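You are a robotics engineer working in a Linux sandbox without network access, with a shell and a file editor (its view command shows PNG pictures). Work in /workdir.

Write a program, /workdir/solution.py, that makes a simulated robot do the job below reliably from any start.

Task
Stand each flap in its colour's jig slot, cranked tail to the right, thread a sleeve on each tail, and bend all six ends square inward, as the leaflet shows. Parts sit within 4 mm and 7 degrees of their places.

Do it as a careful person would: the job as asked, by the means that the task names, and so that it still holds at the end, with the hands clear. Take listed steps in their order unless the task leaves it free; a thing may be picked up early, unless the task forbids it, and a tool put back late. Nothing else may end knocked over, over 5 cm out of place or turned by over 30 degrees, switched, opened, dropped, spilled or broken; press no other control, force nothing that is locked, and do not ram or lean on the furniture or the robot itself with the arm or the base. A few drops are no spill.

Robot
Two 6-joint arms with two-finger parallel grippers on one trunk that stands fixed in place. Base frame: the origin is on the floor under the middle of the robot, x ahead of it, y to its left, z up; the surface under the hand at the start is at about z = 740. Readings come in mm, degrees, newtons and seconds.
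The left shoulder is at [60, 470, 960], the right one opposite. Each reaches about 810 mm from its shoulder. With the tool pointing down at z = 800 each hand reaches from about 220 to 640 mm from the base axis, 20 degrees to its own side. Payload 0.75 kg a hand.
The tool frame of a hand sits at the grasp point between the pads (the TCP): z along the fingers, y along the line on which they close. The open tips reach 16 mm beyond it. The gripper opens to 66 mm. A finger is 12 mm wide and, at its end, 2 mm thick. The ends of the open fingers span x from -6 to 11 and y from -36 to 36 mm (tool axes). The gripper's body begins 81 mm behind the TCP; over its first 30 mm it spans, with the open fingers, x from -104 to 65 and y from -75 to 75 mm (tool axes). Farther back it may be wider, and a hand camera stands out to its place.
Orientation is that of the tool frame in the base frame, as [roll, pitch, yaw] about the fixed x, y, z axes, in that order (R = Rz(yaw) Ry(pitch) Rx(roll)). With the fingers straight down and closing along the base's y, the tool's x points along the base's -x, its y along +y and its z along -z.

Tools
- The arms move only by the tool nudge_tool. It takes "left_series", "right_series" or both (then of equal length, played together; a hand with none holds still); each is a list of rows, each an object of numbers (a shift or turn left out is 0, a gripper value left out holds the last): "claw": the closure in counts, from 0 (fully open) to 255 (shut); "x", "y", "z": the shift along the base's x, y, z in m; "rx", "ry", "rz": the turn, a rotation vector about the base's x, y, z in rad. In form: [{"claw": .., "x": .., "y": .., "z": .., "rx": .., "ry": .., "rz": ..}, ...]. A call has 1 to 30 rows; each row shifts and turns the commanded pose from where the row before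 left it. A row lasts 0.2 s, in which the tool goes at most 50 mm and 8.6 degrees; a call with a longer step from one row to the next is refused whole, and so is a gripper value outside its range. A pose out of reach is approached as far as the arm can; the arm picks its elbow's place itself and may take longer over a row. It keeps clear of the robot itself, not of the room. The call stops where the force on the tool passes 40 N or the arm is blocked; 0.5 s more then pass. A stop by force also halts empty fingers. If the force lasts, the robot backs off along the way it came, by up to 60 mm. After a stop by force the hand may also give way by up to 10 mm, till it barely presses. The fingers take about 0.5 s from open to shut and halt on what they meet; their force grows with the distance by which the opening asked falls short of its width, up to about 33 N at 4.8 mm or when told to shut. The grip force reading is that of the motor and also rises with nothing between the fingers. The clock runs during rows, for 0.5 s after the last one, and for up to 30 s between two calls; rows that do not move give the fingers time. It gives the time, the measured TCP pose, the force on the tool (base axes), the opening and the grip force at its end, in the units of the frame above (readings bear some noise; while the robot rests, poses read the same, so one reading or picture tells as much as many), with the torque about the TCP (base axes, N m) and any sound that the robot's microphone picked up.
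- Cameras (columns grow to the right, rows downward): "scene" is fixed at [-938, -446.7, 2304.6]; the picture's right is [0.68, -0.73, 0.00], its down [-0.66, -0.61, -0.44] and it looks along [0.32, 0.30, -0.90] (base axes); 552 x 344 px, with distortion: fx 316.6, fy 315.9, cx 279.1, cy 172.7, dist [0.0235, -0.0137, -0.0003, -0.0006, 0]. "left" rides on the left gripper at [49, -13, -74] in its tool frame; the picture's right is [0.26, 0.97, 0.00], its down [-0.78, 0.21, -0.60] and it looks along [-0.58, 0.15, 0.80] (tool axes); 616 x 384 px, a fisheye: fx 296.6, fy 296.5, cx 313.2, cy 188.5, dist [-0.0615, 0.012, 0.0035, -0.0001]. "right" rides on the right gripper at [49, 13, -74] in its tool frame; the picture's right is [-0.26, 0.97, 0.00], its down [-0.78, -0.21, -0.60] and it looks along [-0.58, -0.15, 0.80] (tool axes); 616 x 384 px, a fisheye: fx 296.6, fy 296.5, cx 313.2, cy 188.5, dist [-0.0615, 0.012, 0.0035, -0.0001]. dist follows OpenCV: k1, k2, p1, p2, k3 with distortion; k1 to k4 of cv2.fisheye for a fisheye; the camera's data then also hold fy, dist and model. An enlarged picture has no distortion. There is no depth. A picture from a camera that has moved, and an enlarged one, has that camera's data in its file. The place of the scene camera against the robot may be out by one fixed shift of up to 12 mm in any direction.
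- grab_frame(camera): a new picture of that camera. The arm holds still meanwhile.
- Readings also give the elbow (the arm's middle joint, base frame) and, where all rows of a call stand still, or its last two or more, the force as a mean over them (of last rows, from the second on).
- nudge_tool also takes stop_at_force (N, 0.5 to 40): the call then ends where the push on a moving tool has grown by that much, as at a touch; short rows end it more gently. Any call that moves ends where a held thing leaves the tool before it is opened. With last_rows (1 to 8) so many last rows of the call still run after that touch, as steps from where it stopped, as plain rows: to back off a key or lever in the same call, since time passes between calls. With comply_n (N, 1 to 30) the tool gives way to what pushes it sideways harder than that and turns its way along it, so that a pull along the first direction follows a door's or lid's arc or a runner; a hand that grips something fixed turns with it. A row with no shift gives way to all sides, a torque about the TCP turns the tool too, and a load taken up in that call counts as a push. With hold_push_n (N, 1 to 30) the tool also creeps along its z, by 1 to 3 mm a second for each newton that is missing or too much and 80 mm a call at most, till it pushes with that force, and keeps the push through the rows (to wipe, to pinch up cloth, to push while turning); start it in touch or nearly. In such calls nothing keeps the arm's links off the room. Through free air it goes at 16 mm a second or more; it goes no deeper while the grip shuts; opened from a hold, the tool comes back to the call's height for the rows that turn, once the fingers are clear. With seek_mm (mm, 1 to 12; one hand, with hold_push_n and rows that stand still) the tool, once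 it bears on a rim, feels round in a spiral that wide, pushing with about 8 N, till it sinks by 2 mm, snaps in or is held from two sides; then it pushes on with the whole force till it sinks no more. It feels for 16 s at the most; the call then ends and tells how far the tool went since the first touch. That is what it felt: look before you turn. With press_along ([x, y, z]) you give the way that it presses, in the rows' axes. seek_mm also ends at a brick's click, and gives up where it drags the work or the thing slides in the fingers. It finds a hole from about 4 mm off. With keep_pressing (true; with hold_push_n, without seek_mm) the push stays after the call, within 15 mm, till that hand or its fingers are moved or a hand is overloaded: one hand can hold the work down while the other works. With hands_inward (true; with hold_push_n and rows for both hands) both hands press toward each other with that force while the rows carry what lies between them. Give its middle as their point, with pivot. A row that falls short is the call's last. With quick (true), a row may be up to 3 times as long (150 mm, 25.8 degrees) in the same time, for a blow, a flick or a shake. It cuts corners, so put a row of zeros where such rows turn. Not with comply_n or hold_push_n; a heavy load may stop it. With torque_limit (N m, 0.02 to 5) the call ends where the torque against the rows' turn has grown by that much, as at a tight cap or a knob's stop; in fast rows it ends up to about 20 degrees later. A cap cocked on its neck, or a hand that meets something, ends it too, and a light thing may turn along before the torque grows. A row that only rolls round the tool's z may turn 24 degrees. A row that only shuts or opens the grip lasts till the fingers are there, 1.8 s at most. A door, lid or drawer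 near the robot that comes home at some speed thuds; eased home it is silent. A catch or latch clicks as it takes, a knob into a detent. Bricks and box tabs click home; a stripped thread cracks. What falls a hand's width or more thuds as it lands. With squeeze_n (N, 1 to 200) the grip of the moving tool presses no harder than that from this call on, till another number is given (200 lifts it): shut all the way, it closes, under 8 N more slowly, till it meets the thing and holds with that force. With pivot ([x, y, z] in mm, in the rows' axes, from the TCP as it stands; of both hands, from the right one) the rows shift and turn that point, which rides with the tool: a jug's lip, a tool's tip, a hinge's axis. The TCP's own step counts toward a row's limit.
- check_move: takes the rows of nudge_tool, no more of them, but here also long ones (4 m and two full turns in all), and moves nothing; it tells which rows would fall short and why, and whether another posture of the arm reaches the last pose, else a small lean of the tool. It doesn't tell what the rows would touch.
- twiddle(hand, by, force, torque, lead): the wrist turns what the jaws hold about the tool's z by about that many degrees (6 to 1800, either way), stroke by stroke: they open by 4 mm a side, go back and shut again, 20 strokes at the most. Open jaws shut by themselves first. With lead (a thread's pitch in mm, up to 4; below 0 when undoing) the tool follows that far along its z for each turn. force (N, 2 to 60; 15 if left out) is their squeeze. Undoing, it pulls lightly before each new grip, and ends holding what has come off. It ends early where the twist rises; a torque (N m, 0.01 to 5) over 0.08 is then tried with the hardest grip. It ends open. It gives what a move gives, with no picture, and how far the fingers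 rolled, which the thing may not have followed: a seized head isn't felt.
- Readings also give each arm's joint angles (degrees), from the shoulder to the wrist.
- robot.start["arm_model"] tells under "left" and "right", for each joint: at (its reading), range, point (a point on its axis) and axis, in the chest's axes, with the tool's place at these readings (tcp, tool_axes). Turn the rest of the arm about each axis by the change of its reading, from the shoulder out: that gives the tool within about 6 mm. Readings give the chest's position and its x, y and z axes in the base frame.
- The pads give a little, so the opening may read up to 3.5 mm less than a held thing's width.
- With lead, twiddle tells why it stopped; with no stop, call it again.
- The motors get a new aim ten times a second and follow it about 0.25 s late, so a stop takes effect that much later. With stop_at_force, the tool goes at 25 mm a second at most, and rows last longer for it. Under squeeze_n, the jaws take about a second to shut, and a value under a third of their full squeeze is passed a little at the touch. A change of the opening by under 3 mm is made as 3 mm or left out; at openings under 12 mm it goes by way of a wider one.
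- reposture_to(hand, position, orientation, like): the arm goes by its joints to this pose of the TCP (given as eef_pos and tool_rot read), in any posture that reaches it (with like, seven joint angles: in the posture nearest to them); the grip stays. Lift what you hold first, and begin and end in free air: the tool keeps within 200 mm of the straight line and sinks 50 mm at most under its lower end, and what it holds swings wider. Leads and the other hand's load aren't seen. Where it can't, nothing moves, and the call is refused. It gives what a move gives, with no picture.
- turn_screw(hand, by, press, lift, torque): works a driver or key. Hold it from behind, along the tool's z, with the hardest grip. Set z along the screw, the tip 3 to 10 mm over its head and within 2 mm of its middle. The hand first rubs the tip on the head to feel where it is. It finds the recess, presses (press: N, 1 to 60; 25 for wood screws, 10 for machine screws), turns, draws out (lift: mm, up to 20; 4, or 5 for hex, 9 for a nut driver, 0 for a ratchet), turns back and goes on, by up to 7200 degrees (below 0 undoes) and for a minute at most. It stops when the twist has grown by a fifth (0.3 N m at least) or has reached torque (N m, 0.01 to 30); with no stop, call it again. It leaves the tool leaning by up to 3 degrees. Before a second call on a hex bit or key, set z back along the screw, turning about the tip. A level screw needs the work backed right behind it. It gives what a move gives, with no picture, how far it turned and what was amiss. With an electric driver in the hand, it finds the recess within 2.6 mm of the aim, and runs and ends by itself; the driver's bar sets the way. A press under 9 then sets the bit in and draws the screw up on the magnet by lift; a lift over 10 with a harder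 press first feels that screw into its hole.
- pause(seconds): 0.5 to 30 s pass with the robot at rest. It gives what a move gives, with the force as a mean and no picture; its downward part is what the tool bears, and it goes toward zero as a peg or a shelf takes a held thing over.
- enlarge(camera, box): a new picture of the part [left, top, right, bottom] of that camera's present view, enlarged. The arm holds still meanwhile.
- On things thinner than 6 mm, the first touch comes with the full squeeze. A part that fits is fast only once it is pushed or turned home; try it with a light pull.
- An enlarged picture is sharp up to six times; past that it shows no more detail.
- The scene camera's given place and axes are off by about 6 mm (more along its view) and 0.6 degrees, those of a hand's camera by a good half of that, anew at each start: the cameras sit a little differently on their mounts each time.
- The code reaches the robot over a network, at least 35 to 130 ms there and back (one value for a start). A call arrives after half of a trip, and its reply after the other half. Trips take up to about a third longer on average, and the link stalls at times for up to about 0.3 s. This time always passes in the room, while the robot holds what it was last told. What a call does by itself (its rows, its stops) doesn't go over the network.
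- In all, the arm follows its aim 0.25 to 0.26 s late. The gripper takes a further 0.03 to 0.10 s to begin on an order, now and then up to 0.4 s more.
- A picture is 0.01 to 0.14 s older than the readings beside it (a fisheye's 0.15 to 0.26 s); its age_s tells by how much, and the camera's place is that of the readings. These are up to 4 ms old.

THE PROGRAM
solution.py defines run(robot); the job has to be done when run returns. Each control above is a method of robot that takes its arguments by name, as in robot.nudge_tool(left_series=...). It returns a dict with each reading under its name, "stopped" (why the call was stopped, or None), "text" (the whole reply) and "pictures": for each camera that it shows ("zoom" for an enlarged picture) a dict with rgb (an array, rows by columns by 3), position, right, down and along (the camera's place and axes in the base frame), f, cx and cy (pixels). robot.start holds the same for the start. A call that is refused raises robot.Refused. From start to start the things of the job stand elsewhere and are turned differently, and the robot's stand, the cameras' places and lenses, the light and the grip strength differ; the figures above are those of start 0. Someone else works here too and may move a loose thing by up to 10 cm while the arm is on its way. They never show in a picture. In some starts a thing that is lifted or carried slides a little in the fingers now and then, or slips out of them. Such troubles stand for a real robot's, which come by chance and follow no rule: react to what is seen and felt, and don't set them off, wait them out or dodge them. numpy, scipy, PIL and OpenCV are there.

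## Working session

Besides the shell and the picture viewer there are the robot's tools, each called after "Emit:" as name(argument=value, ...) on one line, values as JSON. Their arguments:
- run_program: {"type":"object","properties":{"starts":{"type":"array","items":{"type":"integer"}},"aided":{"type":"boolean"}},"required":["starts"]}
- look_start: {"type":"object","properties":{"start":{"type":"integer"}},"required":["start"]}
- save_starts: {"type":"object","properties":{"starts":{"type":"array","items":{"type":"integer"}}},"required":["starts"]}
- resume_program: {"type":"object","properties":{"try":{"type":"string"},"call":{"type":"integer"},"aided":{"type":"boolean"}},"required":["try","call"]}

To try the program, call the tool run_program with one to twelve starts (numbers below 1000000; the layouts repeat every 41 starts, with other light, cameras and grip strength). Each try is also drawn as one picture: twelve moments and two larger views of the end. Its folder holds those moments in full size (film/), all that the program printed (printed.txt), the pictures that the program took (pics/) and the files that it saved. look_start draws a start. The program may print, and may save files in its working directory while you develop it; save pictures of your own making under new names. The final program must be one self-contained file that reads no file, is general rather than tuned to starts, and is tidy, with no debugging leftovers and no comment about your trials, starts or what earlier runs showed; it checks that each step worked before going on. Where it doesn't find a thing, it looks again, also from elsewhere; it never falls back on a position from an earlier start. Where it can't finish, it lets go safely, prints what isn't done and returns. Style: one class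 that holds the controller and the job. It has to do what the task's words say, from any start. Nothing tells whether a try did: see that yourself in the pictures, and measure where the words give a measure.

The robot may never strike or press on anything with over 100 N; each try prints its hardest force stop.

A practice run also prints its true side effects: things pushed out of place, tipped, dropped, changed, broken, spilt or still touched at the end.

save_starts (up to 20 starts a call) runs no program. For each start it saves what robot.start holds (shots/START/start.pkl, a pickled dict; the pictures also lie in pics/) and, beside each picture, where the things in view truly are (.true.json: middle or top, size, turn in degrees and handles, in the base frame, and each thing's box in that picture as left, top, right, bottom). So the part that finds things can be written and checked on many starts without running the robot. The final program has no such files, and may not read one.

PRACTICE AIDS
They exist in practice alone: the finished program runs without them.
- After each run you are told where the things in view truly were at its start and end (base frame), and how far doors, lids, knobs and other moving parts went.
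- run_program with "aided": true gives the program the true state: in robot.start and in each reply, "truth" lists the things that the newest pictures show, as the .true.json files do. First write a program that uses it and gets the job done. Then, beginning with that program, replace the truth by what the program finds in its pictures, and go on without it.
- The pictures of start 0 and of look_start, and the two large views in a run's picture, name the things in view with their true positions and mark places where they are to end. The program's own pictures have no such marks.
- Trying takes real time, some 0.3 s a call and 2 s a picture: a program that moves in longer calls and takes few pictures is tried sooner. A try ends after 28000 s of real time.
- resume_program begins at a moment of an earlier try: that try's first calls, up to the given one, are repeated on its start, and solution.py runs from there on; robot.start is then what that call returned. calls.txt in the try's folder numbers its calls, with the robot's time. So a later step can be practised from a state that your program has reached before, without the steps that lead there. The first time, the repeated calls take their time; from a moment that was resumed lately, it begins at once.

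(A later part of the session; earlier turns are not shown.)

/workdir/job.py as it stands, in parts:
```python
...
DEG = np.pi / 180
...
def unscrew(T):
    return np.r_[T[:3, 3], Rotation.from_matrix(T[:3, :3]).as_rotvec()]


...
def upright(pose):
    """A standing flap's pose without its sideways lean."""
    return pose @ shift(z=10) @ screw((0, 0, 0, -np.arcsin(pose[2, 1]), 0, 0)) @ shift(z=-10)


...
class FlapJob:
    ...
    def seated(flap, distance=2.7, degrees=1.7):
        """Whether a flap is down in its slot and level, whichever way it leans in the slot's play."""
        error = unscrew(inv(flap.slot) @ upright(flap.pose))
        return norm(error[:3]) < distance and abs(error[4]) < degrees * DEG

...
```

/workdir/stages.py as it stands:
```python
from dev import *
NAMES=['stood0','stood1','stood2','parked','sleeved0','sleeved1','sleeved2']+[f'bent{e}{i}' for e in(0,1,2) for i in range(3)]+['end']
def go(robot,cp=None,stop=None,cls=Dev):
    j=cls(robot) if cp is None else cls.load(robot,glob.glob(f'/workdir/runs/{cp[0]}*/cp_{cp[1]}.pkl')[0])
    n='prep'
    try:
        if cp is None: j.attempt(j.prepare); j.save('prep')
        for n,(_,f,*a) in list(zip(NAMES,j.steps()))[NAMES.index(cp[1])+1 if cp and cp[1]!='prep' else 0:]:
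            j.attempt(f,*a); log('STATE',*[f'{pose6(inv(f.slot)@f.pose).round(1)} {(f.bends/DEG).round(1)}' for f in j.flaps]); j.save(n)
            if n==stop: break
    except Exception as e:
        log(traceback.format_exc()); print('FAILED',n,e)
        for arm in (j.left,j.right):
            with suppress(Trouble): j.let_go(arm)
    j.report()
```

Emit:
run_program(starts=[654159,268853,778820,376951,834820,724985,883388,776839,968127,556787,31414,489240])

```text
start 654159: the program ran to its end; ended at 618 s after 400 calls; force stops 0; side effects: none; picture: runs/042_start654159/film.png
truly, at the start (base frame, mm): green leaf flap middle [435.0, 38.0, 820.0], turned 0.0 degrees; barrel sleeve middle [430.0, -560.0, 775.0], turned -90.0 degrees; white leaf flap middle [435.0, -27.0, 820.0], turned 0.0 degrees; barrel sleeve middle [430.0, -620.0, 775.0], turned -90.0 degrees; black leaf flap middle [435.0, 103.0, 820.0], turned 0.0 degrees; barrel sleeve middle [430.0, -680.0, 775.0], turned -90.0 degrees; black flap leg end middle [390.0, 106.0, 880.0], turned to -0.0 degrees (shut -110.0, open 110.0); green flap leg end middle [390.0, 41.0, 880.0], turned to -0.0 degrees (shut -110.0, open 110.0); white flap leg end middle [390.0, -24.0, 880.0], turned to 0.0 degrees (shut -110.0, open 110.0); flap jig middle [460.0, -290.0, 781.0], turned -90.0 degrees; flap work board middle [430.0, -290.0, 760.0], turned -90.0 degrees
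truly, at the end (base frame, mm): green leaf flap middle [463.0, -164.0, 836.0], turned -90.0 degrees; barrel sleeve middle [464.0, -209.0, 872.0], turned -117.0 degrees; white leaf flap middle [459.0, -295.0, 836.0], turned -90.0 degrees; barrel sleeve middle [458.0, -340.0, 872.0], turned -124.0 degrees; black leaf flap middle [458.0, -424.0, 836.0], turned -90.0 degrees; white flap tail end middle [457.0, -324.0, 898.0], turned to 90.3 degrees (shut -110.0, open 110.0); black flap leg end middle [456.0, -395.0, 879.0], turned to 91.5 degrees (shut -110.0, open 110.0); green flap tail end middle [466.0, -193.0, 898.0], turned to 87.9 degrees (shut -110.0, open 110.0); green flap leg end middle [465.0, -135.0, 880.0], turned to 90.0 degrees (shut -110.0, open 110.0); flap jig middle [460.0, -290.0, 781.0], turned -90.0 degrees; flap work board middle [430.0, -290.0, 760.0], turned -90.0 degrees
truly, parts that move: black flap leg end turns from -110 (shut) to 110 (open) degrees: -0 at the start, -0 to 91.5 on the way, 91.5 at the end; green flap leg end turns from -110 (shut) to 110 (open) degrees: -0 at the start, -0 to 90 on the way, 90 at the end; white flap leg end turns from -110 (shut) to 110 (open) degrees: 0 at the start, 0 to 90.4 on the way, 90.4 at the end; white flap tail end turns from -110 (shut) to 110 (open) degrees: -0 at the start, -0 to 90.3 on the way, 90.3 at the end; black flap tail end turns from -110 (shut) to 110 (open) degrees: 0 at the start, 0 to 92 on the way, 92 at the end; green flap tail end turns from -110 (shut) to 110 (open) degrees: 0 at the start, 0 to 87.9 on the way, 87.9 at the end
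All three flaps are stood, sleeved and bent.

start 268853: the program ran to its end; ended at 631 s after 416 calls; force stops 0; side effects: none; picture: runs/042_start268853/film.png
truly, at the start (base frame, mm): green leaf flap middle [435.0, 88.0, 820.0], turned 0.0 degrees; barrel sleeve middle [430.0, -510.0, 775.0], turned -90.0 degrees; white leaf flap middle [435.0, 23.0, 820.0], turned 0.0 degrees; barrel sleeve middle [430.0, -570.0, 775.0], turned -90.0 degrees; black leaf flap middle [435.0, 153.0, 820.0], turned 0.0 degrees; barrel sleeve middle [430.0, -630.0, 775.0], turned -90.0 degrees; black flap leg end middle [390.0, 155.0, 880.0], turned to -0.0 degrees (shut -110.0, open 110.0); green flap leg end middle [390.0, 90.0, 880.0], turned to -0.0 degrees (shut -110.0, open 110.0); white flap leg end middle [390.0, 25.0, 880.0], turned to 0.0 degrees (shut -110.0, open 110.0); flap jig middle [460.0, -240.0, 781.0], turned -90.0 degrees; flap work board middle [430.0, -240.0, 760.0], turned -90.0 degrees
truly, at the end (base frame, mm): green leaf flap middle [458.0, -115.0, 836.0], turned -90.0 degrees; barrel sleeve middle [456.0, -160.0, 872.0], turned -115.0 degrees; white leaf flap middle [462.0, -244.0, 836.0], turned -90.0 degrees; barrel sleeve middle [465.0, -289.0, 872.0], turned -122.0 degrees; black leaf flap middle [458.0, -374.0, 836.0], turned -90.0 degrees; barrel sleeve middle [456.0, -419.0, 872.0], turned -133.0 degrees; black flap tail end middle [455.0, -403.0, 897.0], turned to 91.7 degrees (shut -110.0, open 110.0); black flap leg end middle [456.0, -345.0, 879.0], turned to 92.4 degrees (shut -110.0, open 110.0); white flap leg end middle [465.0, -215.0, 879.0], turned to 91.4 degrees (shut -110.0, open 110.0);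 green flap tail end middle [454.0, -144.0, 898.0], turned to 88.5 degrees (shut -110.0, open 110.0); green flap leg end middle [455.0, -86.0, 880.0], turned to 90.5 degrees (shut -110.0, open 110.0); flap jig middle [460.0, -240.0, 781.0], turned -90.0 degrees; flap work board middle [430.0, -240.0, 760.0], turned -90.0 degrees
truly, parts that move: black flap leg end turns from -110 (shut) to 110 (open) degrees: -0 at the start, -0 to 92.4 on the way, 92.4 at the end; green flap leg end turns from -110 (shut) to 110 (open) degrees: -0 at the start, -0 to 90.5 on the way, 90.5 at the end; white flap leg end turns from -110 (shut) to 110 (open) degrees: 0 at the start, 0 to 91.4 on the way, 91.4 at the end; black flap tail end turns from -110 (shut) to 110 (open) degrees: 0 at the start, 0 to 91.7 on the way, 91.7 at the end; green flap tail end turns from -110 (shut) to 110 (open) degrees: 0 at the start, 0 to 88.5 on the way, 88.5 at the end; white flap tail end turns from -110 (shut) to 110 (open) degrees: -0 at the start, -0 to 90.7 on the way, 90.7 at the end
All three flaps are stood, sleeved and bent.

start 778820: the program ran to its end; ended at 627 s after 406 calls; force stops 0; side effects: none; picture: runs/042_start778820/film.png
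truly, at the start (base frame, mm): green leaf flap middle [485.0, 138.0, 820.0], turned 0.0 degrees; barrel sleeve middle [480.0, -460.0, 775.0], turned -90.0 degrees; white leaf flap middle [485.0, 73.0, 820.0], turned 0.0 degrees; barrel sleeve middle [480.0, -520.0, 775.0], turned -90.0 degrees; black leaf flap middle [485.0, 203.0, 820.0], turned 0.0 degrees; barrel sleeve middle [480.0, -580.0, 775.0], turned -90.0 degrees; green flap leg end middle [440.0, 141.0, 880.0], turned to -0.0 degrees (shut -110.0, open 110.0); black flap leg end middle [440.0, 206.0, 880.0], turned to -0.0 degrees (shut -110.0, open 110.0); flap jig middle [510.0, -190.0, 781.0], turned -90.0 degrees; flap work board middle [480.0, -190.0, 760.0], turned -90.0 degrees
truly, at the end (base frame, mm): green leaf flap middle [509.0, -64.0, 836.0], turned -90.0 degrees; barrel sleeve middle [508.0, -109.0, 872.0], turned -124.0 degrees; white leaf flap middle [509.0, -194.0, 836.0], turned -90.0 degrees; black leaf flap middle [513.0, -324.0, 836.0], turned -90.0 degrees; barrel sleeve middle [514.0, -369.0, 872.0], turned -134.0 degrees; white flap leg end middle [509.0, -165.0, 880.0], turned to 89.6 degrees (shut -110.0, open 110.0); green flap tail end middle [507.0, -93.0, 898.0], turned to 88.6 degrees (shut -110.0, open 110.0); flap jig middle [510.0, -190.0, 781.0], turned -90.0 degrees; flap work board middle [480.0, -190.0, 760.0], turned -90.0 degrees; green flap leg end middle [507.0, -35.0, 880.0], turned to 90.4 degrees (shut -110.0, open 110.0)
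truly, parts that move: green flap leg end turns from -110 (shut) to 110 (open) degrees: -0 at the start, -0 to 90.4 on the way, 90.4 at the end; black flap leg end turns from -110 (shut) to 110 (open) degrees: -0 at the start, -0 to 91.4 on the way, 91.4 at the end; white flap leg end turns from -110 (shut) to 110 (open) degrees: 0 at the start, 0 to 89.6 on the way, 89.6 at the end; black flap tail end turns from -110 (shut) to 110 (open) degrees: 0 at the start, 0 to 91 on the way, 91 at the end; green flap tail end turns from -110 (shut) to 110 (open) degrees: 0 at the start, 0 to 88.6 on the way, 88.6 at the end; white flap tail end turns from -110 (shut) to 110 (open) degrees: -0 at the start, -0 to 89.2 on the way, 89.2 at the end
All three flaps are stood, sleeved and bent.

start 376951: the program ran to its end; ended at 642 s after 422 calls; force stops 0; side effects: none; picture: runs/042_start376951/film.png
truly, at the start (base frame, mm): green leaf flap middle [435.0, 88.0, 820.0], turned 0.0 degrees; barrel sleeve middle [430.0, -510.0, 775.0], turned -90.0 degrees; white leaf flap middle [435.0, 23.0, 820.0], turned 0.0 degrees; barrel sleeve middle [430.0, -570.0, 775.0], turned -90.0 degrees; black leaf flap middle [435.0, 153.0, 820.0], turned 0.0 degrees; barrel sleeve middle [430.0, -630.0, 775.0], turned -90.0 degrees; white flap leg end middle [390.0, 26.0, 880.0], turned to 0.0 degrees (shut -110.0, open 110.0); green flap leg end middle [390.0, 91.0, 880.0], turned to -0.0 degrees (shut -110.0, open 110.0); black flap leg end middle [390.0, 156.0, 880.0], turned to -0.0 degrees (shut -110.0, open 110.0); flap jig middle [460.0, -240.0, 781.0], turned -90.0 degrees; flap work board middle [430.0, -240.0, 760.0], turned -90.0 degrees
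truly, at the end (base frame, mm): green leaf flap middle [463.0, -114.0, 836.0], turned -90.0 degrees; barrel sleeve middle [464.0, -159.0, 872.0], turned -122.0 degrees; white leaf flap middle [458.0, -245.0, 836.0], turned -90.0 degrees; barrel sleeve middle [456.0, -289.0, 872.0], turned -131.0 degrees; black leaf flap middle [463.0, -374.0, 836.0], turned -90.0 degrees; barrel sleeve middle [465.0, -419.0, 872.0], turned -131.0 degrees; black flap tail end middle [466.0, -403.0, 898.0], turned to 90.7 degrees (shut -110.0, open 110.0); black flap leg end middle [465.0, -345.0, 880.0], turned to 90.8 degrees (shut -110.0, open 110.0); white flap leg end middle [455.0, -216.0, 880.0], turned to 89.5 degrees (shut -110.0, open 110.0); green flap tail end middle [466.0, -143.0, 898.0], turned to 89.4 degrees (shut -110.0, open 110.0); flap jig middle [460.0, -240.0, 781.0], turned -90.0 degrees; green flap leg end middle [465.0, -85.0, 880.0], turned to 88.9 degrees (shut -110.0, open 110.0); flap work board middle [430.0, -240.0, 760.0], turned -90.0 degrees
truly, parts that move: white flap leg end turns from -110 (shut) to 110 (open) degrees: 0 at the start, 0 to 89.5 on the way, 89.5 at the end; green flap leg end turns from -110 (shut) to 110 (open) degrees: -0 at the start, -0 to 88.9 on the way, 88.9 at the end; black flap leg end turns from -110 (shut) to 110 (open) degrees: -0 at the start, -0 to 90.8 on the way, 90.8 at the end; black flap tail end turns from -110 (shut) to 110 (open) degrees: 0 at the start, 0 to 90.7 on the way, 90.7 at the end; green flap tail end turns from -110 (shut) to 110 (open) degrees: 0 at the start, 0 to 89.4 on the way, 89.4 at the end; white flap tail end turns from -110 (shut) to 110 (open) degrees: -0 at the start, -0 to 89.9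 on the way, 89.9 at the end
All three flaps are stood, sleeved and bent.

start 834820: the program ran to its end; ended at 614 s after 405 calls; force stops 0; side effects: none; picture: runs/042_start834820/film.png
truly, at the start (base frame, mm): green leaf flap middle [485.0, 138.0, 820.0], turned 0.0 degrees; white leaf flap middle [485.0, 73.0, 820.0], turned 0.0 degrees; black leaf flap middle [485.0, 203.0, 820.0], turned 0.0 degrees; flap jig middle [510.0, -190.0, 781.0], turned -90.0 degrees; flap work board middle [480.0, -190.0, 760.0], turned -90.0 degrees
truly, at the end (base frame, mm): green leaf flap middle [510.0, -64.0, 836.0], turned -89.0 degrees; barrel sleeve middle [510.0, -109.0, 872.0], turned -121.0 degrees; white leaf flap middle [508.0, -194.0, 836.0], turned -90.0 degrees; black leaf flap middle [508.0, -325.0, 836.0], turned -90.0 degrees; barrel sleeve middle [506.0, -370.0, 872.0], turned -134.0 degrees; white flap leg end middle [505.0, -165.0, 880.0], turned to 90.5 degrees (shut -110.0, open 110.0); green flap tail end middle [510.0, -93.0, 898.0], turned to 88.3 degrees (shut -110.0, open 110.0); flap jig middle [510.0, -190.0, 781.0], turned -90.0 degrees; flap work board middle [480.0, -190.0, 760.0], turned -90.0 degrees; green flap leg end middle [509.0, -35.0, 880.0], turned to 90.7 degrees (shut -110.0, open 110.0)
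truly, parts that move: black flap leg end turns from -110 (shut) to 110 (open) degrees: -0 at the start, -0 to 91.7 on the way, 91.7 at the end; green flap leg end turns from -110 (shut) to 110 (open) degrees: -0 at the start, -0 to 90.7 on the way, 90.7 at the end; black flap tail end turns from -110 (shut) to 110 (open) degrees: 0 at the start, 0 to 89 on the way, 89 at the end; green flap tail end turns from -110 (shut) to 110 (open) degrees: 0 at the start, 0 to 88.3 on the way, 88.3 at the end; white flap leg end turns from -110 (shut) to 110 (open) degrees: 0 at the start, 0 to 90.5 on the way, 90.5 at the end; white flap tail end turns from -110 (shut) to 110 (open) degrees: -0 at the start, -0 to 87.6 on the way, 87.6 at the end
All three flaps are stood, sleeved and bent.

start 724985: the program ran to its end; ended at 722 s after 443 calls; force stops 0; side effects: none; picture: runs/042_start724985/film.png
truly, at the start (base frame, mm): green leaf flap middle [435.0, 88.0, 820.0], turned 0.0 degrees; barrel sleeve middle [430.0, -510.0, 775.0], turned -90.0 degrees; white leaf flap middle [435.0, 23.0, 820.0], turned 0.0 degrees; barrel sleeve middle [430.0, -570.0, 775.0], turned -90.0 degrees; black leaf flap middle [435.0, 153.0, 820.0], turned 0.0 degrees; barrel sleeve middle [430.0, -630.0, 775.0], turned -90.0 degrees; black flap leg end middle [390.0, 156.0, 880.0], turned to -0.0 degrees (shut -110.0, open 110.0); black flap tail end middle [480.0, 156.0, 898.0], turned to 0.0 degrees (shut -110.0, open 110.0); green flap leg end middle [390.0, 91.0, 880.0], turned to -0.0 degrees (shut -110.0, open 110.0); white flap leg end middle [390.0, 26.0, 880.0], turned to 0.0 degrees (shut -110.0, open 110.0); flap jig middle [460.0, -240.0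, 781.0], turned -90.0 degrees; flap work board middle [430.0, -240.0, 760.0], turned -90.0 degrees; flap batch leaflet middle [721.0, -186.0, 873.0], turned -91.0 degrees
truly, at the end (base frame, mm): green leaf flap middle [462.0, -115.0, 836.0], turned -90.0 degrees; barrel sleeve middle [465.0, -160.0, 872.0], turned -120.0 degrees; white leaf flap middle [459.0, -245.0, 836.0], turned -90.0 degrees; barrel sleeve middle [459.0, -289.0, 872.0], turned -128.0 degrees; black leaf flap middle [458.0, -374.0, 836.0], turned -90.0 degrees; barrel sleeve middle [456.0, -419.0, 872.0], turned -132.0 degrees; black flap tail end middle [455.0, -403.0, 898.0], turned to 90.2 degrees (shut -110.0, open 110.0); black flap leg end middle [456.0, -345.0, 879.0], turned to 91.9 degrees (shut -110.0, open 110.0); white flap leg end middle [459.0, -216.0, 880.0], turned to 91.4 degrees (shut -110.0, open 110.0); green flap tail end middle [466.0, -144.0, 898.0], turned to 88.4 degrees (shut -110.0, open 110.0); flap jig middle [460.0, -240.0, 781.0], turned -90.0 degrees; green flap leg end middle [465.0, -86.0, 880.0], turned to 90.8 degrees (shut -110.0, open 110.0); flap work board middle [430.0, -240.0, 760.0], turned -90.0 degrees
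truly, parts that move: black flap leg end turns from -110 (shut) to 110 (open) degrees: -0 at the start, -0 to 91.9 on the way, 91.9 at the end; black flap tail end turns from -110 (shut) to 110 (open) degrees: 0 at the start, 0 to 90.2 on the way, 90.2 at the end; green flap leg end turns from -110 (shut) to 110 (open) degrees: -0 at the start, -0 to 90.8 on the way, 90.8 at the end; white flap leg end turns from -110 (shut) to 110 (open) degrees: 0 at the start, 0 to 91.4 on the way, 91.4 at the end; green flap tail end turns from -110 (shut) to 110 (open) degrees: 0 at the start, 0 to 88.4 on the way, 88.4 at the end; white flap tail end turns from -110 (shut) to 110 (open) degrees: -0 at the start, -0 to 87.7 on the way, 87.7 at the end
All three flaps are stood, sleeved and bent.

start 883388: the program ran to its end; ended at 604 s after 407 calls; force stops 0; side effects: none; picture: runs/042_start883388/film.png
truly, at the start (base frame, mm): green leaf flap middle [485.0, 138.0, 820.0], turned 0.0 degrees; white leaf flap middle [485.0, 73.0, 820.0], turned 0.0 degrees; black leaf flap middle [485.0, 203.0, 820.0], turned 0.0 degrees; barrel sleeve middle [480.0, -580.0, 775.0], turned -90.0 degrees; black flap tail end middle [530.0, 206.0, 898.0], turned to 0.0 degrees (shut -110.0, open 110.0); white flap tail end middle [530.0, 76.0, 898.0], turned to -0.0 degrees (shut -110.0, open 110.0); flap work board middle [480.0, -190.0, 760.0], turned -90.0 degrees; flap jig middle [510.0, -190.0, 781.0], turned -90.0 degrees
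truly, at the end (base frame, mm): green leaf flap middle [508.0, -64.0, 836.0], turned -90.0 degrees; barrel sleeve middle [506.0, -109.0, 872.0], turned -123.0 degrees; white leaf flap middle [508.0, -194.0, 836.0], turned -90.0 degrees; black leaf flap middle [513.0, -325.0, 836.0], turned -90.0 degrees; barrel sleeve middle [515.0, -370.0, 872.0], turned -159.0 degrees; white flap tail end middle [505.0, -223.0, 898.0], turned to 87.8 degrees (shut -110.0, open 110.0); green flap tail end middle [505.0, -93.0, 898.0], turned to 88.3 degrees (shut -110.0, open 110.0); flap jig middle [510.0, -190.0, 781.0], turned -90.0 degrees; flap work board middle [480.0, -190.0, 760.0], turned -90.0 degrees; green flap leg end middle [506.0, -35.0, 880.0], turned to 88.7 degrees (shut -110.0, open 110.0)
truly, parts that move: black flap tail end turns from -110 (shut) to 110 (open) degrees: 0 at the start, 0 to 89.8 on the way, 89.8 at the end; white flap tail end turns from -110 (shut) to 110 (open) degrees: -0 at the start, -0 to 87.8 on the way, 87.8 at the end; black flap leg end turns from -110 (shut) to 110 (open) degrees: -0 at the start, -0 to 90.9 on the way, 90.9 at the end; green flap leg end turns from -110 (shut) to 110 (open) degrees: -0 at the start, -0 to 88.7 on the way, 88.7 at the end; green flap tail end turns from -110 (shut) to 110 (open) degrees: 0 at the start, 0 to 88.3 on the way, 88.3 at the end; white flap leg end turns from -110 (shut) to 110 (open) degrees: 0 at the start, 0 to 90.2 on the way, 90.2 at the end
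All three flaps are stood, sleeved and bent.

start 776839: the program ran to its end; ended at 644 s after 433 calls; force stops 0; side effects: none; picture: runs/042_start776839/film.png
truly, at the start (base frame, mm): green leaf flap middle [435.0, 88.0, 820.0], turned 0.0 degrees; white leaf flap middle [435.0, 23.0, 820.0], turned 0.0 degrees; black leaf flap middle [435.0, 153.0, 820.0], turned 0.0 degrees; barrel sleeve middle [430.0, -630.0, 775.0], turned -90.0 degrees; black flap leg end middle [390.0, 155.0, 880.0], turned to -0.0 degrees (shut -110.0, open 110.0); green flap leg end middle [390.0, 90.0, 880.0], turned to -0.0 degrees (shut -110.0, open 110.0); black flap tail end middle [480.0, 156.0, 898.0], turned to 0.0 degrees (shut -110.0, open 110.0); green flap tail end middle [480.0, 91.0, 898.0], turned to 0.0 degrees (shut -110.0, open 110.0); flap jig middle [460.0, -240.0, 781.0], turned -90.0 degrees; flap work board middle [430.0, -240.0, 760.0], turned -90.0 degrees
truly, at the end (base frame, mm): green leaf flap middle [462.0, -114.0, 836.0], turned -90.0 degrees; barrel sleeve middle [465.0, -159.0, 872.0], turned -117.0 degrees; white leaf flap middle [458.0, -244.0, 836.0], turned -90.0 degrees; barrel sleeve middle [455.0, -289.0, 872.0], turned -133.0 degrees; black leaf flap middle [458.0, -375.0, 836.0], turned -90.0 degrees; barrel sleeve middle [456.0, -419.0, 872.0], turned -134.0 degrees; black flap tail end middle [454.0, -404.0, 898.0], turned to 90.7 degrees (shut -110.0, open 110.0); black flap leg end middle [455.0, -346.0, 879.0], turned to 93.1 degrees (shut -110.0, open 110.0); green flap tail end middle [466.0, -143.0, 898.0], turned to 88.2 degrees (shut -110.0, open 110.0); flap jig middle [460.0, -240.0, 781.0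], turned -90.0 degrees; green flap leg end middle [465.0, -85.0, 880.0], turned to 90.0 degrees (shut -110.0, open 110.0); flap work board middle [430.0, -240.0, 760.0], turned -90.0 degrees
truly, parts that move: black flap leg end turns from -110 (shut) to 110 (open) degrees: -0 at the start, -0 to 93.1 on the way, 93.1 at the end; green flap leg end turns from -110 (shut) to 110 (open) degrees: -0 at the start, -0 to 90 on the way, 90 at the end; black flap tail end turns from -110 (shut) to 110 (open) degrees: 0 at the start, 0 to 90.7 on the way, 90.7 at the end; green flap tail end turns from -110 (shut) to 110 (open) degrees: 0 at the start, 0 to 88.2 on the way, 88.2 at the end; white flap leg end turns from -110 (shut) to 110 (open) degrees: 0 at the start, 0 to 90.5 on the way, 90.5 at the end; white flap tail end turns from -110 (shut) to 110 (open) degrees: -0 at the start, -0 to 88.6 on the way, 88.6 at the end
All three flaps are stood, sleeved and bent.

start 968127: the program ran to its end; ended at 618 s after 413 calls; force stops 0; side effects: none; picture: runs/042_start968127/film.png
truly, at the start (base frame, mm): green leaf flap middle [535.0, 188.0, 820.0], turned 0.0 degrees; white leaf flap middle [535.0, 123.0, 820.0], turned 0.0 degrees; black leaf flap middle [535.0, 253.0, 820.0], turned 0.0 degrees; green flap tail end middle [580.0, 191.0, 898.0], turned to 0.0 degrees (shut -110.0, open 110.0); black flap tail end middle [580.0, 256.0, 898.0], turned to 0.0 degrees (shut -110.0, open 110.0); white flap tail end middle [580.0, 126.0, 898.0], turned to -0.0 degrees (shut -110.0, open 110.0); flap work board middle [530.0, -140.0, 760.0], turned -90.0 degrees; flap jig middle [560.0, -140.0, 781.0], turned -90.0 degrees
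truly, at the end (base frame, mm): green leaf flap middle [558.0, -15.0, 836.0], turned -90.0 degrees; barrel sleeve middle [557.0, -59.0, 872.0], turned -131.0 degrees; white leaf flap middle [558.0, -145.0, 836.0], turned -90.0 degrees; black leaf flap middle [558.0, -275.0, 836.0], turned -90.0 degrees; barrel sleeve middle [556.0, -319.0, 872.0], turned -135.0 degrees; white flap tail end middle [554.0, -174.0, 898.0], turned to 90.0 degrees (shut -110.0, open 110.0); green flap tail end middle [556.0, -44.0, 899.0], turned to 87.3 degrees (shut -110.0, open 110.0); flap jig middle [560.0, -140.0, 781.0], turned -90.0 degrees; flap work board middle [530.0, -140.0, 760.0], turned -90.0 degrees; green flap leg end middle [557.0, 14.0, 880.0], turned to 88.5 degrees (shut -110.0, open 110.0)
truly, parts that move: green flap tail end turns from -110 (shut) to 110 (open) degrees: 0 at the start, 0 to 87.3 on the way, 87.3 at the end; black flap tail end turns from -110 (shut) to 110 (open) degrees: 0 at the start, 0 to 90.9 on the way, 90.9 at the end; white flap tail end turns from -110 (shut) to 110 (open) degrees: -0 at the start, -0 to 90 on the way, 90 at the end; white flap leg end turns from -110 (shut) to 110 (open) degrees: 0 at the start, 0 to 90 on the way, 90 at the end; black flap leg end turns from -110 (shut) to 110 (open) degrees: -0 at the start, -0 to 91.3 on the way, 91.3 at the end; green flap leg end turns from -110 (shut) to 110 (open) degrees: -0 at the start, -0 to 88.5 on the way, 88.5 at the end
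All three flaps are stood, sleeved and bent.

start 556787: the program ran to its end; ended at 622 s after 413 calls; force stops 0; side effects: none; picture: runs/042_start556787/film.png
truly, at the start (base frame, mm): green leaf flap middle [435.0, 88.0, 820.0], turned 0.0 degrees; barrel sleeve middle [430.0, -510.0, 775.0], turned -90.0 degrees; white leaf flap middle [435.0, 23.0, 820.0], turned 0.0 degrees; barrel sleeve middle [430.0, -570.0, 775.0], turned -90.0 degrees; black leaf flap middle [435.0, 153.0, 820.0], turned 0.0 degrees; barrel sleeve middle [430.0, -630.0, 775.0], turned -90.0 degrees; green flap leg end middle [390.0, 91.0, 880.0], turned to -0.0 degrees (shut -110.0, open 110.0); black flap tail end middle [480.0, 156.0, 898.0], turned to 0.0 degrees (shut -110.0, open 110.0); white flap leg end middle [390.0, 26.0, 880.0], turned to 0.0 degrees (shut -110.0, open 110.0); green flap tail end middle [480.0, 91.0, 898.0], turned to 0.0 degrees (shut -110.0, open 110.0); flap jig middle [460.0, -240.0, 781.0], turned -90.0 degrees; flap work board middle [430.0, -240.0, 760.0], turned -90.0 degrees; flap batch leaflet middle [731.0, -249.0, 873.0], turned -83.0 degrees
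truly, at the end (base frame, mm): green leaf flap middle [459.0, -114.0, 836.0], turned -90.0 degrees; barrel sleeve middle [457.0, -159.0, 872.0], turned -114.0 degrees; white leaf flap middle [463.0, -244.0, 836.0], turned -90.0 degrees; barrel sleeve middle [464.0, -289.0, 872.0], turned -124.0 degrees; black leaf flap middle [458.0, -374.0, 836.0], turned -90.0 degrees; barrel sleeve middle [456.0, -419.0, 872.0], turned -132.0 degrees; black flap tail end middle [455.0, -403.0, 898.0], turned to 90.8 degrees (shut -110.0, open 110.0); black flap leg end middle [456.0, -345.0, 879.0], turned to 91.8 degrees (shut -110.0, open 110.0); white flap leg end middle [465.0, -215.0, 879.0], turned to 91.3 degrees (shut -110.0, open 110.0); green flap tail end middle [457.0, -143.0, 898.0], turned to 89.0 degrees (shut -110.0, open 110.0); green flap leg end middle [457.0, -85.0, 879.0], turned to 91.9 degrees (shut -110.0, open 110.0); flap jig middle [460.0, -240.0, 781.0], turned -90.0 degrees; flap work board middle [430.0, -240.0, 760.0], turned -90.0 degrees
truly, parts that move: green flap leg end turns from -110 (shut) to 110 (open) degrees: -0 at the start, -0 to 91.9 on the way, 91.9 at the end; black flap tail end turns from -110 (shut) to 110 (open) degrees: 0 at the start, 0 to 90.8 on the way, 90.8 at the end; white flap leg end turns from -110 (shut) to 110 (open) degrees: 0 at the start, 0 to 91.3 on the way, 91.3 at the end; green flap tail end turns from -110 (shut) to 110 (open) degrees: 0 at the start, 0 to 89 on the way, 89 at the end; black flap leg end turns from -110 (shut) to 110 (open) degrees: -0 at the start, -0 to 91.8 on the way, 91.8 at the end; white flap tail end turns from -110 (shut) to 110 (open) degrees: -0 at the start, -0 to 89.7 on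 the way, 89.7 at the end
All three flaps are stood, sleeved and bent.

start 31414: the program ran to its end; ended at 642 s after 406 calls; force stops 0; side effects: none; picture: runs/042_start31414/film.png
truly, at the start (base frame, mm): green leaf flap middle [435.0, 88.0, 820.0], turned 0.0 degrees; barrel sleeve middle [430.0, -510.0, 775.0], turned -90.0 degrees; white leaf flap middle [435.0, 23.0, 820.0], turned 0.0 degrees; barrel sleeve middle [430.0, -570.0, 775.0], turned -90.0 degrees; black leaf flap middle [435.0, 153.0, 820.0], turned 0.0 degrees; barrel sleeve middle [430.0, -630.0, 775.0], turned -90.0 degrees; black flap leg end middle [390.0, 155.0, 880.0], turned to -0.0 degrees (shut -110.0, open 110.0); black flap tail end middle [480.0, 156.0, 898.0], turned to 0.0 degrees (shut -110.0, open 110.0); green flap leg end middle [390.0, 90.0, 880.0], turned to -0.0 degrees (shut -110.0, open 110.0); white flap leg end middle [390.0, 25.0, 880.0], turned to 0.0 degrees (shut -110.0, open 110.0); flap jig middle [460.0, -240.0, 781.0], turned -90.0 degrees; flap work board middle [430.0, -240.0, 760.0], turned -90.0 degrees; flap batch leaflet middle [716.0, -164.0, 873.0], turned -92.0 degrees
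truly, at the end (base frame, mm): green leaf flap middle [462.0, -115.0, 836.0], turned -90.0 degrees; barrel sleeve middle [465.0, -160.0, 872.0], turned -117.0 degrees; white leaf flap middle [462.0, -244.0, 836.0], turned -90.0 degrees; barrel sleeve middle [464.0, -289.0, 872.0], turned -135.0 degrees; black leaf flap middle [459.0, -375.0, 836.0], turned -90.0 degrees; barrel sleeve middle [458.0, -420.0, 872.0], turned -135.0 degrees; black flap tail end middle [458.0, -404.0, 898.0], turned to 91.0 degrees (shut -110.0, open 110.0); black flap leg end middle [458.0, -346.0, 880.0], turned to 90.3 degrees (shut -110.0, open 110.0); white flap leg end middle [465.0, -215.0, 880.0], turned to 90.6 degrees (shut -110.0, open 110.0); green flap tail end middle [466.0, -144.0, 898.0], turned to 89.8 degrees (shut -110.0, open 110.0); flap jig middle [460.0, -240.0, 781.0], turned -90.0 degrees; green flap leg end middle [465.0, -86.0, 880.0], turned to 90.3 degrees (shut -110.0, open 110.0); flap work board middle [430.0, -240.0, 760.0], turned -90.0 degrees
truly, parts that move: black flap leg end turns from -110 (shut) to 110 (open) degrees: -0 at the start, -0 to 90.3 on the way, 90.3 at the end; black flap tail end turns from -110 (shut) to 110 (open) degrees: 0 at the start, 0 to 91 on the way, 91 at the end; green flap leg end turns from -110 (shut) to 110 (open) degrees: -0 at the start, -0 to 90.3 on the way, 90.3 at the end; white flap leg end turns from -110 (shut) to 110 (open) degrees: 0 at the start, 0 to 90.6 on the way, 90.6 at the end; green flap tail end turns from -110 (shut) to 110 (open) degrees: 0 at the start, 0 to 89.8 on the way, 89.8 at the end; white flap tail end turns from -110 (shut) to 110 (open) degrees: -0 at the start, -0 to 90.7 on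 the way, 90.7 at the end
All three flaps are stood, sleeved and bent.

start 489240: the program ran to its end; ended at 620 s after 419 calls; force stops 0; side effects: none; picture: runs/042_start489240/film.png
truly, at the start (base frame, mm): green leaf flap middle [435.0, 38.0, 820.0], turned 0.0 degrees; barrel sleeve middle [430.0, -560.0, 775.0], turned -90.0 degrees; white leaf flap middle [435.0, -27.0, 820.0], turned 0.0 degrees; barrel sleeve middle [430.0, -620.0, 775.0], turned -90.0 degrees; black leaf flap middle [435.0, 103.0, 820.0], turned 0.0 degrees; barrel sleeve middle [430.0, -680.0, 775.0], turned -90.0 degrees; black flap leg end middle [390.0, 106.0, 880.0], turned to -0.0 degrees (shut -110.0, open 110.0); green flap leg end middle [390.0, 41.0, 880.0], turned to -0.0 degrees (shut -110.0, open 110.0); black flap tail end middle [480.0, 106.0, 898.0], turned to 0.0 degrees (shut -110.0, open 110.0); white flap leg end middle [390.0, -24.0, 880.0], turned to 0.0 degrees (shut -110.0, open 110.0); flap jig middle [460.0, -290.0, 781.0], turned -90.0 degrees; flap work board middle [430.0, -290.0, 760.0], turned -90.0 degrees
truly, at the end (base frame, mm): green leaf flap middle [459.0, -165.0, 836.0], turned -90.0 degrees; barrel sleeve middle [458.0, -210.0, 872.0], turned -123.0 degrees; white leaf flap middle [459.0, -294.0, 836.0], turned -90.0 degrees; barrel sleeve middle [459.0, -339.0, 872.0], turned -128.0 degrees; black leaf flap middle [463.0, -424.0, 836.0], turned -90.0 degrees; white flap tail end middle [459.0, -323.0, 898.0], turned to 90.8 degrees (shut -110.0, open 110.0); white flap leg end middle [459.0, -265.0, 880.0], turned to 90.6 degrees (shut -110.0, open 110.0); black flap leg end middle [465.0, -395.0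, 880.0], turned to 89.9 degrees (shut -110.0, open 110.0); green flap tail end middle [457.0, -194.0, 898.0], turned to 88.7 degrees (shut -110.0, open 110.0); green flap leg end middle [457.0, -136.0, 880.0], turned to 89.7 degrees (shut -110.0, open 110.0); flap jig middle [460.0, -290.0, 781.0], turned -90.0 degrees; flap work board middle [430.0, -290.0, 760.0], turned -90.0 degrees
truly, parts that move: black flap leg end turns from -110 (shut) to 110 (open) degrees: -0 at the start, -0 to 89.9 on the way, 89.9 at the end; green flap leg end turns from -110 (shut) to 110 (open) degrees: -0 at the start, -0 to 89.7 on the way, 89.7 at the end; black flap tail end turns from -110 (shut) to 110 (open) degrees: 0 at the start, 0 to 91.2 on the way, 91.2 at the end; white flap leg end turns from -110 (shut) to 110 (open) degrees: 0 at the start, 0 to 90.6 on the way, 90.6 at the end; white flap tail end turns from -110 (shut) to 110 (open) degrees: -0 at the start, -0 to 90.8 on the way, 90.8 at the end; green flap tail end turns from -110 (shut) to 110 (open) degrees: 0 at the start, 0 to 88.7 on the way, 88.7 at the end
All three flaps are stood, sleeved and bent.
```

```bash
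cd /workdir && for d in runs/042_*; do echo $d; awk '{printf "%s", ($4=="enlarge"?"e":($4=="reposture_to"?"R":"."))}' $d/calls.txt; echo; done; ls runs/042_start778820 runs/042_start778820/film; cat pz.py
```

```text
runs/042_start268853
R..e.e.R..e.e..e.e.e.e.e.ee..e.e.e.e.eeee..ee..ee.......e..e.e.....e..eeee.ee...eee.e..e..ee..ee.......e..e.e.....e..eeee.ee.....eee.e..e..ee..ee.......e..e.e.....e..eeee.ee..eee.e..e...eee..ee.ee...e.eee.eee..........eee...eee..eee..ee.ee...e.eee.eee.......eee...eee..eee..ee.ee...e.eee.eee...........eee...eee.R...e.........ee...e........ee...e.........ee...e........ee...e........ee...e........ee...ee...ee...ee.R
runs/042_start31414
R..e.e.R..e.e..e.e.e.e.e.ee..e.e.e.e.eeee..ee..ee.......e..e.e.....e..eeee.ee....eee.e..e..ee..ee.......e..e.e.....e..eeee.ee...eee.e..e..ee..ee.......e..e.e.....e..eeee.ee....eee.e..e...eee..ee.ee...e.eee.eee.....eee...eee..eee..ee.ee...e.eee.eee.......eee...eee..eee..ee.ee...e.eee.eee....eee...eee.R...e.........ee...e........ee...e.........ee...e........ee...e........ee...e.........ee...ee...ee...ee.R
runs/042_start376951
R..e.e.R..e.e..e.e.e.e.e.ee..e.e.e.e.eeee..ee..ee.......e..e.e.....e..eeee.ee......eee.e..e..ee..ee.......e..e.e.....e..eeee.ee.....eee.e..e..ee..ee.......e..e.e.....e..eeee.ee...........eee.e..e...eee..ee.ee...e.eee.eee.......eee...eee..eee..ee.ee...e.eee.eee.....eee...eee..eee..ee.ee...e.eee.eee.........eee...eee.R...e........ee...e.........ee...e........ee...e.........ee...e........ee...e.........ee...ee...ee...ee.R
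runs/042_start489240
R..e.e.R..e.e..e.e.e.e.e.ee..e.e.e.e.eeee..ee..ee.......e..e.e.....e..eeee.ee...eee.e..e.......ee..ee..ee.......e..e.e.....e..eeee.ee..eee.e..e..ee..ee.......e..e.e.....e..eeee.ee..eee.e..e...eee..ee.ee...e.eee.eee...eee..eee....eee...eee..eee..ee.ee...e.eee.eee..eee...eee..eee..ee.ee...e.eee.eee..........eee...eee.R...e........ee...e........ee...e........ee...e........ee...e........ee...e........ee...ee...ee...ee.R
runs/042_start556787
R..e.e.R..e.e..e.e.e.e.e.ee..e.e.e.e.eeee..ee..ee.......e..e.e.....e..eeee.ee..eee.e..e..ee..ee.......e..e.e.....e..eeee.ee..eee.e..e..ee..ee.......e..e.e.....e..eeee.ee....eee.e..e...eee..ee.ee...e.eee.eee...........eee...eee..eee..ee.ee....e.eee.eee...eee...eee..eee..ee.ee...e.eee.eee..........eee...eee.R...e.........ee...e.........ee...e.........ee...e........ee...e.........ee...e........ee...ee...ee...ee.R
runs/042_start654159
R..e.e.R..e.e..e.e.e.e.e.ee..e.e.e.e.eeee..ee..ee.......e..e.e.....e..eeee.ee....eee.e..e..ee..ee.......e..e.e.....e..eeee.ee...eee.e..e..ee..ee.......e..e.e.....e..eeee.ee..eee.e..e...eee..ee.ee...e.eee.eee.........eee...eee..eee..ee.ee....e.eee.eee..eee...eee..eee..ee.ee...e.eee.eee.eee...eee.R...e........ee...e.........ee...e........ee...e........ee...e.........ee...e........ee...ee...ee...ee.R
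runs/042_start724985
R..e.e.R..e.e..e.e.e.e.e.ee..e.e.e.e.eeee..ee..ee.......e..e.e.....e..eeee.ee.......eee.e..e.......ee..ee..ee.......e..e.e.....e..eeee.ee.......eee.e..e..ee..ee.......e..e.e.....e..eeee.ee.....eee.e..e...eee..ee.ee...e.eee.eee.........eee...eee..eee..ee.ee...e.eee.eee...........eee...eee..eee..ee.ee...e.eee.eee......eee...eee.R...e........ee........ee...e........ee...e.........ee...e.........ee...e.........ee...e........ee...ee...ee...ee.R
runs/042_start776839
R..e.e.R..e.e..e.e.e.e.e.ee..e.e.e.e.eeee..ee..ee.......e..e.e.....e..eeee.ee.......eee.e..e..ee..ee.......e..e..e.....e..eeee.ee...eee.e..e..ee..ee.......e..e..e.....e..eeee.ee..eee.e..e.......ee...eee..ee.ee...e.eee.eee...eee...eee..eee..ee.ee....e.eee.eee......eee...eee..eee..ee.ee...e.eee.eee.........eee...eee.R...e.........ee...e.........ee...e.........ee...e........ee...e.........ee...e.........ee........ee...ee...ee...ee.R
runs/042_start778820
R..e.e.R..e.e..e.e.e.e.e.ee..e.e.e.e.eeee..ee..ee.......e..e.e.....e..eeee.ee..eee.e..e..ee..ee.......e..e.e.....e..eeee.ee..eee.e..e..ee..ee.......e..e.e.....e..eeee.ee......eee.e..e...eee..ee.ee...e.eee.eee...........eee...eee..eee..ee.ee...e.eee.eee....eee...eee..eee..ee.ee...e.eee.eee...eee...eee.R...e........ee...e.........ee...e........ee...e........ee...e........ee...e.........ee...ee...ee...ee.R
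runs/042_start834820
R..e.e.R..e.e..e.e.e.e.e.ee..e.e.e.e.eeee..ee..ee.......e..e.e.....e..eeee.ee..eee.e..e..ee..ee........e..e.e.....e..eeee.ee..eee.e..e..ee..ee.......e..e.e.....e..eeee.ee..eee.e..e...eee..ee.ee....e.eee.eee.........eee...eee..eee..ee.ee...e.eee.eee...eee...eee..eee..ee.ee...e.eee.eee....eee...eee.R...e........ee...e.........ee...e.........ee...e.........ee...e.........ee...e.........ee...ee...ee...ee.R
runs/042_start883388
R..e.e.R..e.e..e.e.e.e.e.ee..e.e.e.e.eeee..ee..ee.......e..e.e.....e..eeee.ee......eee.e..e..ee..ee.......e..e.e.....e..eeee.ee...eee.e..e..ee..ee.......e..e..e.....e..eeee.ee.....eee.e..e...eee..ee.ee...e.eee.eee..eee...eee..eee..ee.ee...e.eee.eee..eee...eee..eee..ee.ee...e.eee.eee..........eee...eee.R...e........ee...e........ee...e.........ee...e........ee...e........ee...e.........ee...ee...ee...ee.R
runs/042_start968127
R..e.e.R..e.e..e.e.e.e.e.ee..e.e.e.e.eeee..ee..ee.......e..e.e.....e..eeee.ee.....eee.e..e..ee..ee.......e..e.e.....e..eeee.ee...eee.e..e.......ee..ee..ee.......e..e.e.....e..eeee.ee..eee.e..e...eee..ee.ee...e.eee.eee........eee...eee..eee..ee.ee...e.eee.eee....eee...eee..eee..ee.ee...e.eee.eee...eee...eee.R...e........ee...e........ee...e.........ee...e........ee...e.........ee...e.........ee...ee...ee...ee.R
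runs/042_start778820:
calls.txt
film
film.png
pics
printed.txt
solution.py

runs/042_start778820/film:
00_0s.png
01_28s.png
02_56s.png
03_92s.png
04_119s.png
05_152s.png
06_195s.png
07_244s.png
08_309s.png
09_428s.png
10_528s.png
11_627s.png
import sys,glob,cv2,numpy as np,os
d=glob.glob(f'runs/{sys.argv[1]}')[0]; have=sorted(int(os.path.basename(f)[:3]) for f in glob.glob(d+'/pics/*_zoom.png'))
sel=[]
for a in sys.argv[3:]:
    lo,_,hi=a.partition('-'); sel+=[n for n in have if int(lo)<=n<=int(hi or lo)]
S=int(sys.argv[2]); ims=[]
for n in sel:
    im=cv2.resize(cv2.imread(f'{d}/pics/{n:03d}_zoom.png'),(S,S),interpolation=cv2.INTER_AREA)[::-1,::-1].copy()
    cv2.putText(im,str(n),(4,18),0,.6,(0,255,255),2); ims.append(im)
k=1500//S; ims+=[ims[0]*0]*(-len(ims)%k)
cv2.imwrite('v.png',np.vstack([np.hstack(ims[i:i+k]) for i in range(0,len(ims),k)])); print(sel)
```

```bash
cd /workdir && cp job.py old/job_i_final042.py && cat > solution.py <<'EOF'
import sys; sys.path.insert(0,'/workdir')
from stages import *
class J(Dev):
    def in_slot(s,flap):
        r=super().in_slot(flap)
        e=unscrew(inv(flap.slot) @ upright(flap.pose))
        print('in_slot',r,s.seated(flap),e[:3].round(1),(e[3:]/DEG).round(1),'p',s.npic-1)
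        return r
def run(robot): go(robot,stop='stood2',cls=J)
EOF
```

```text
(no output)
```

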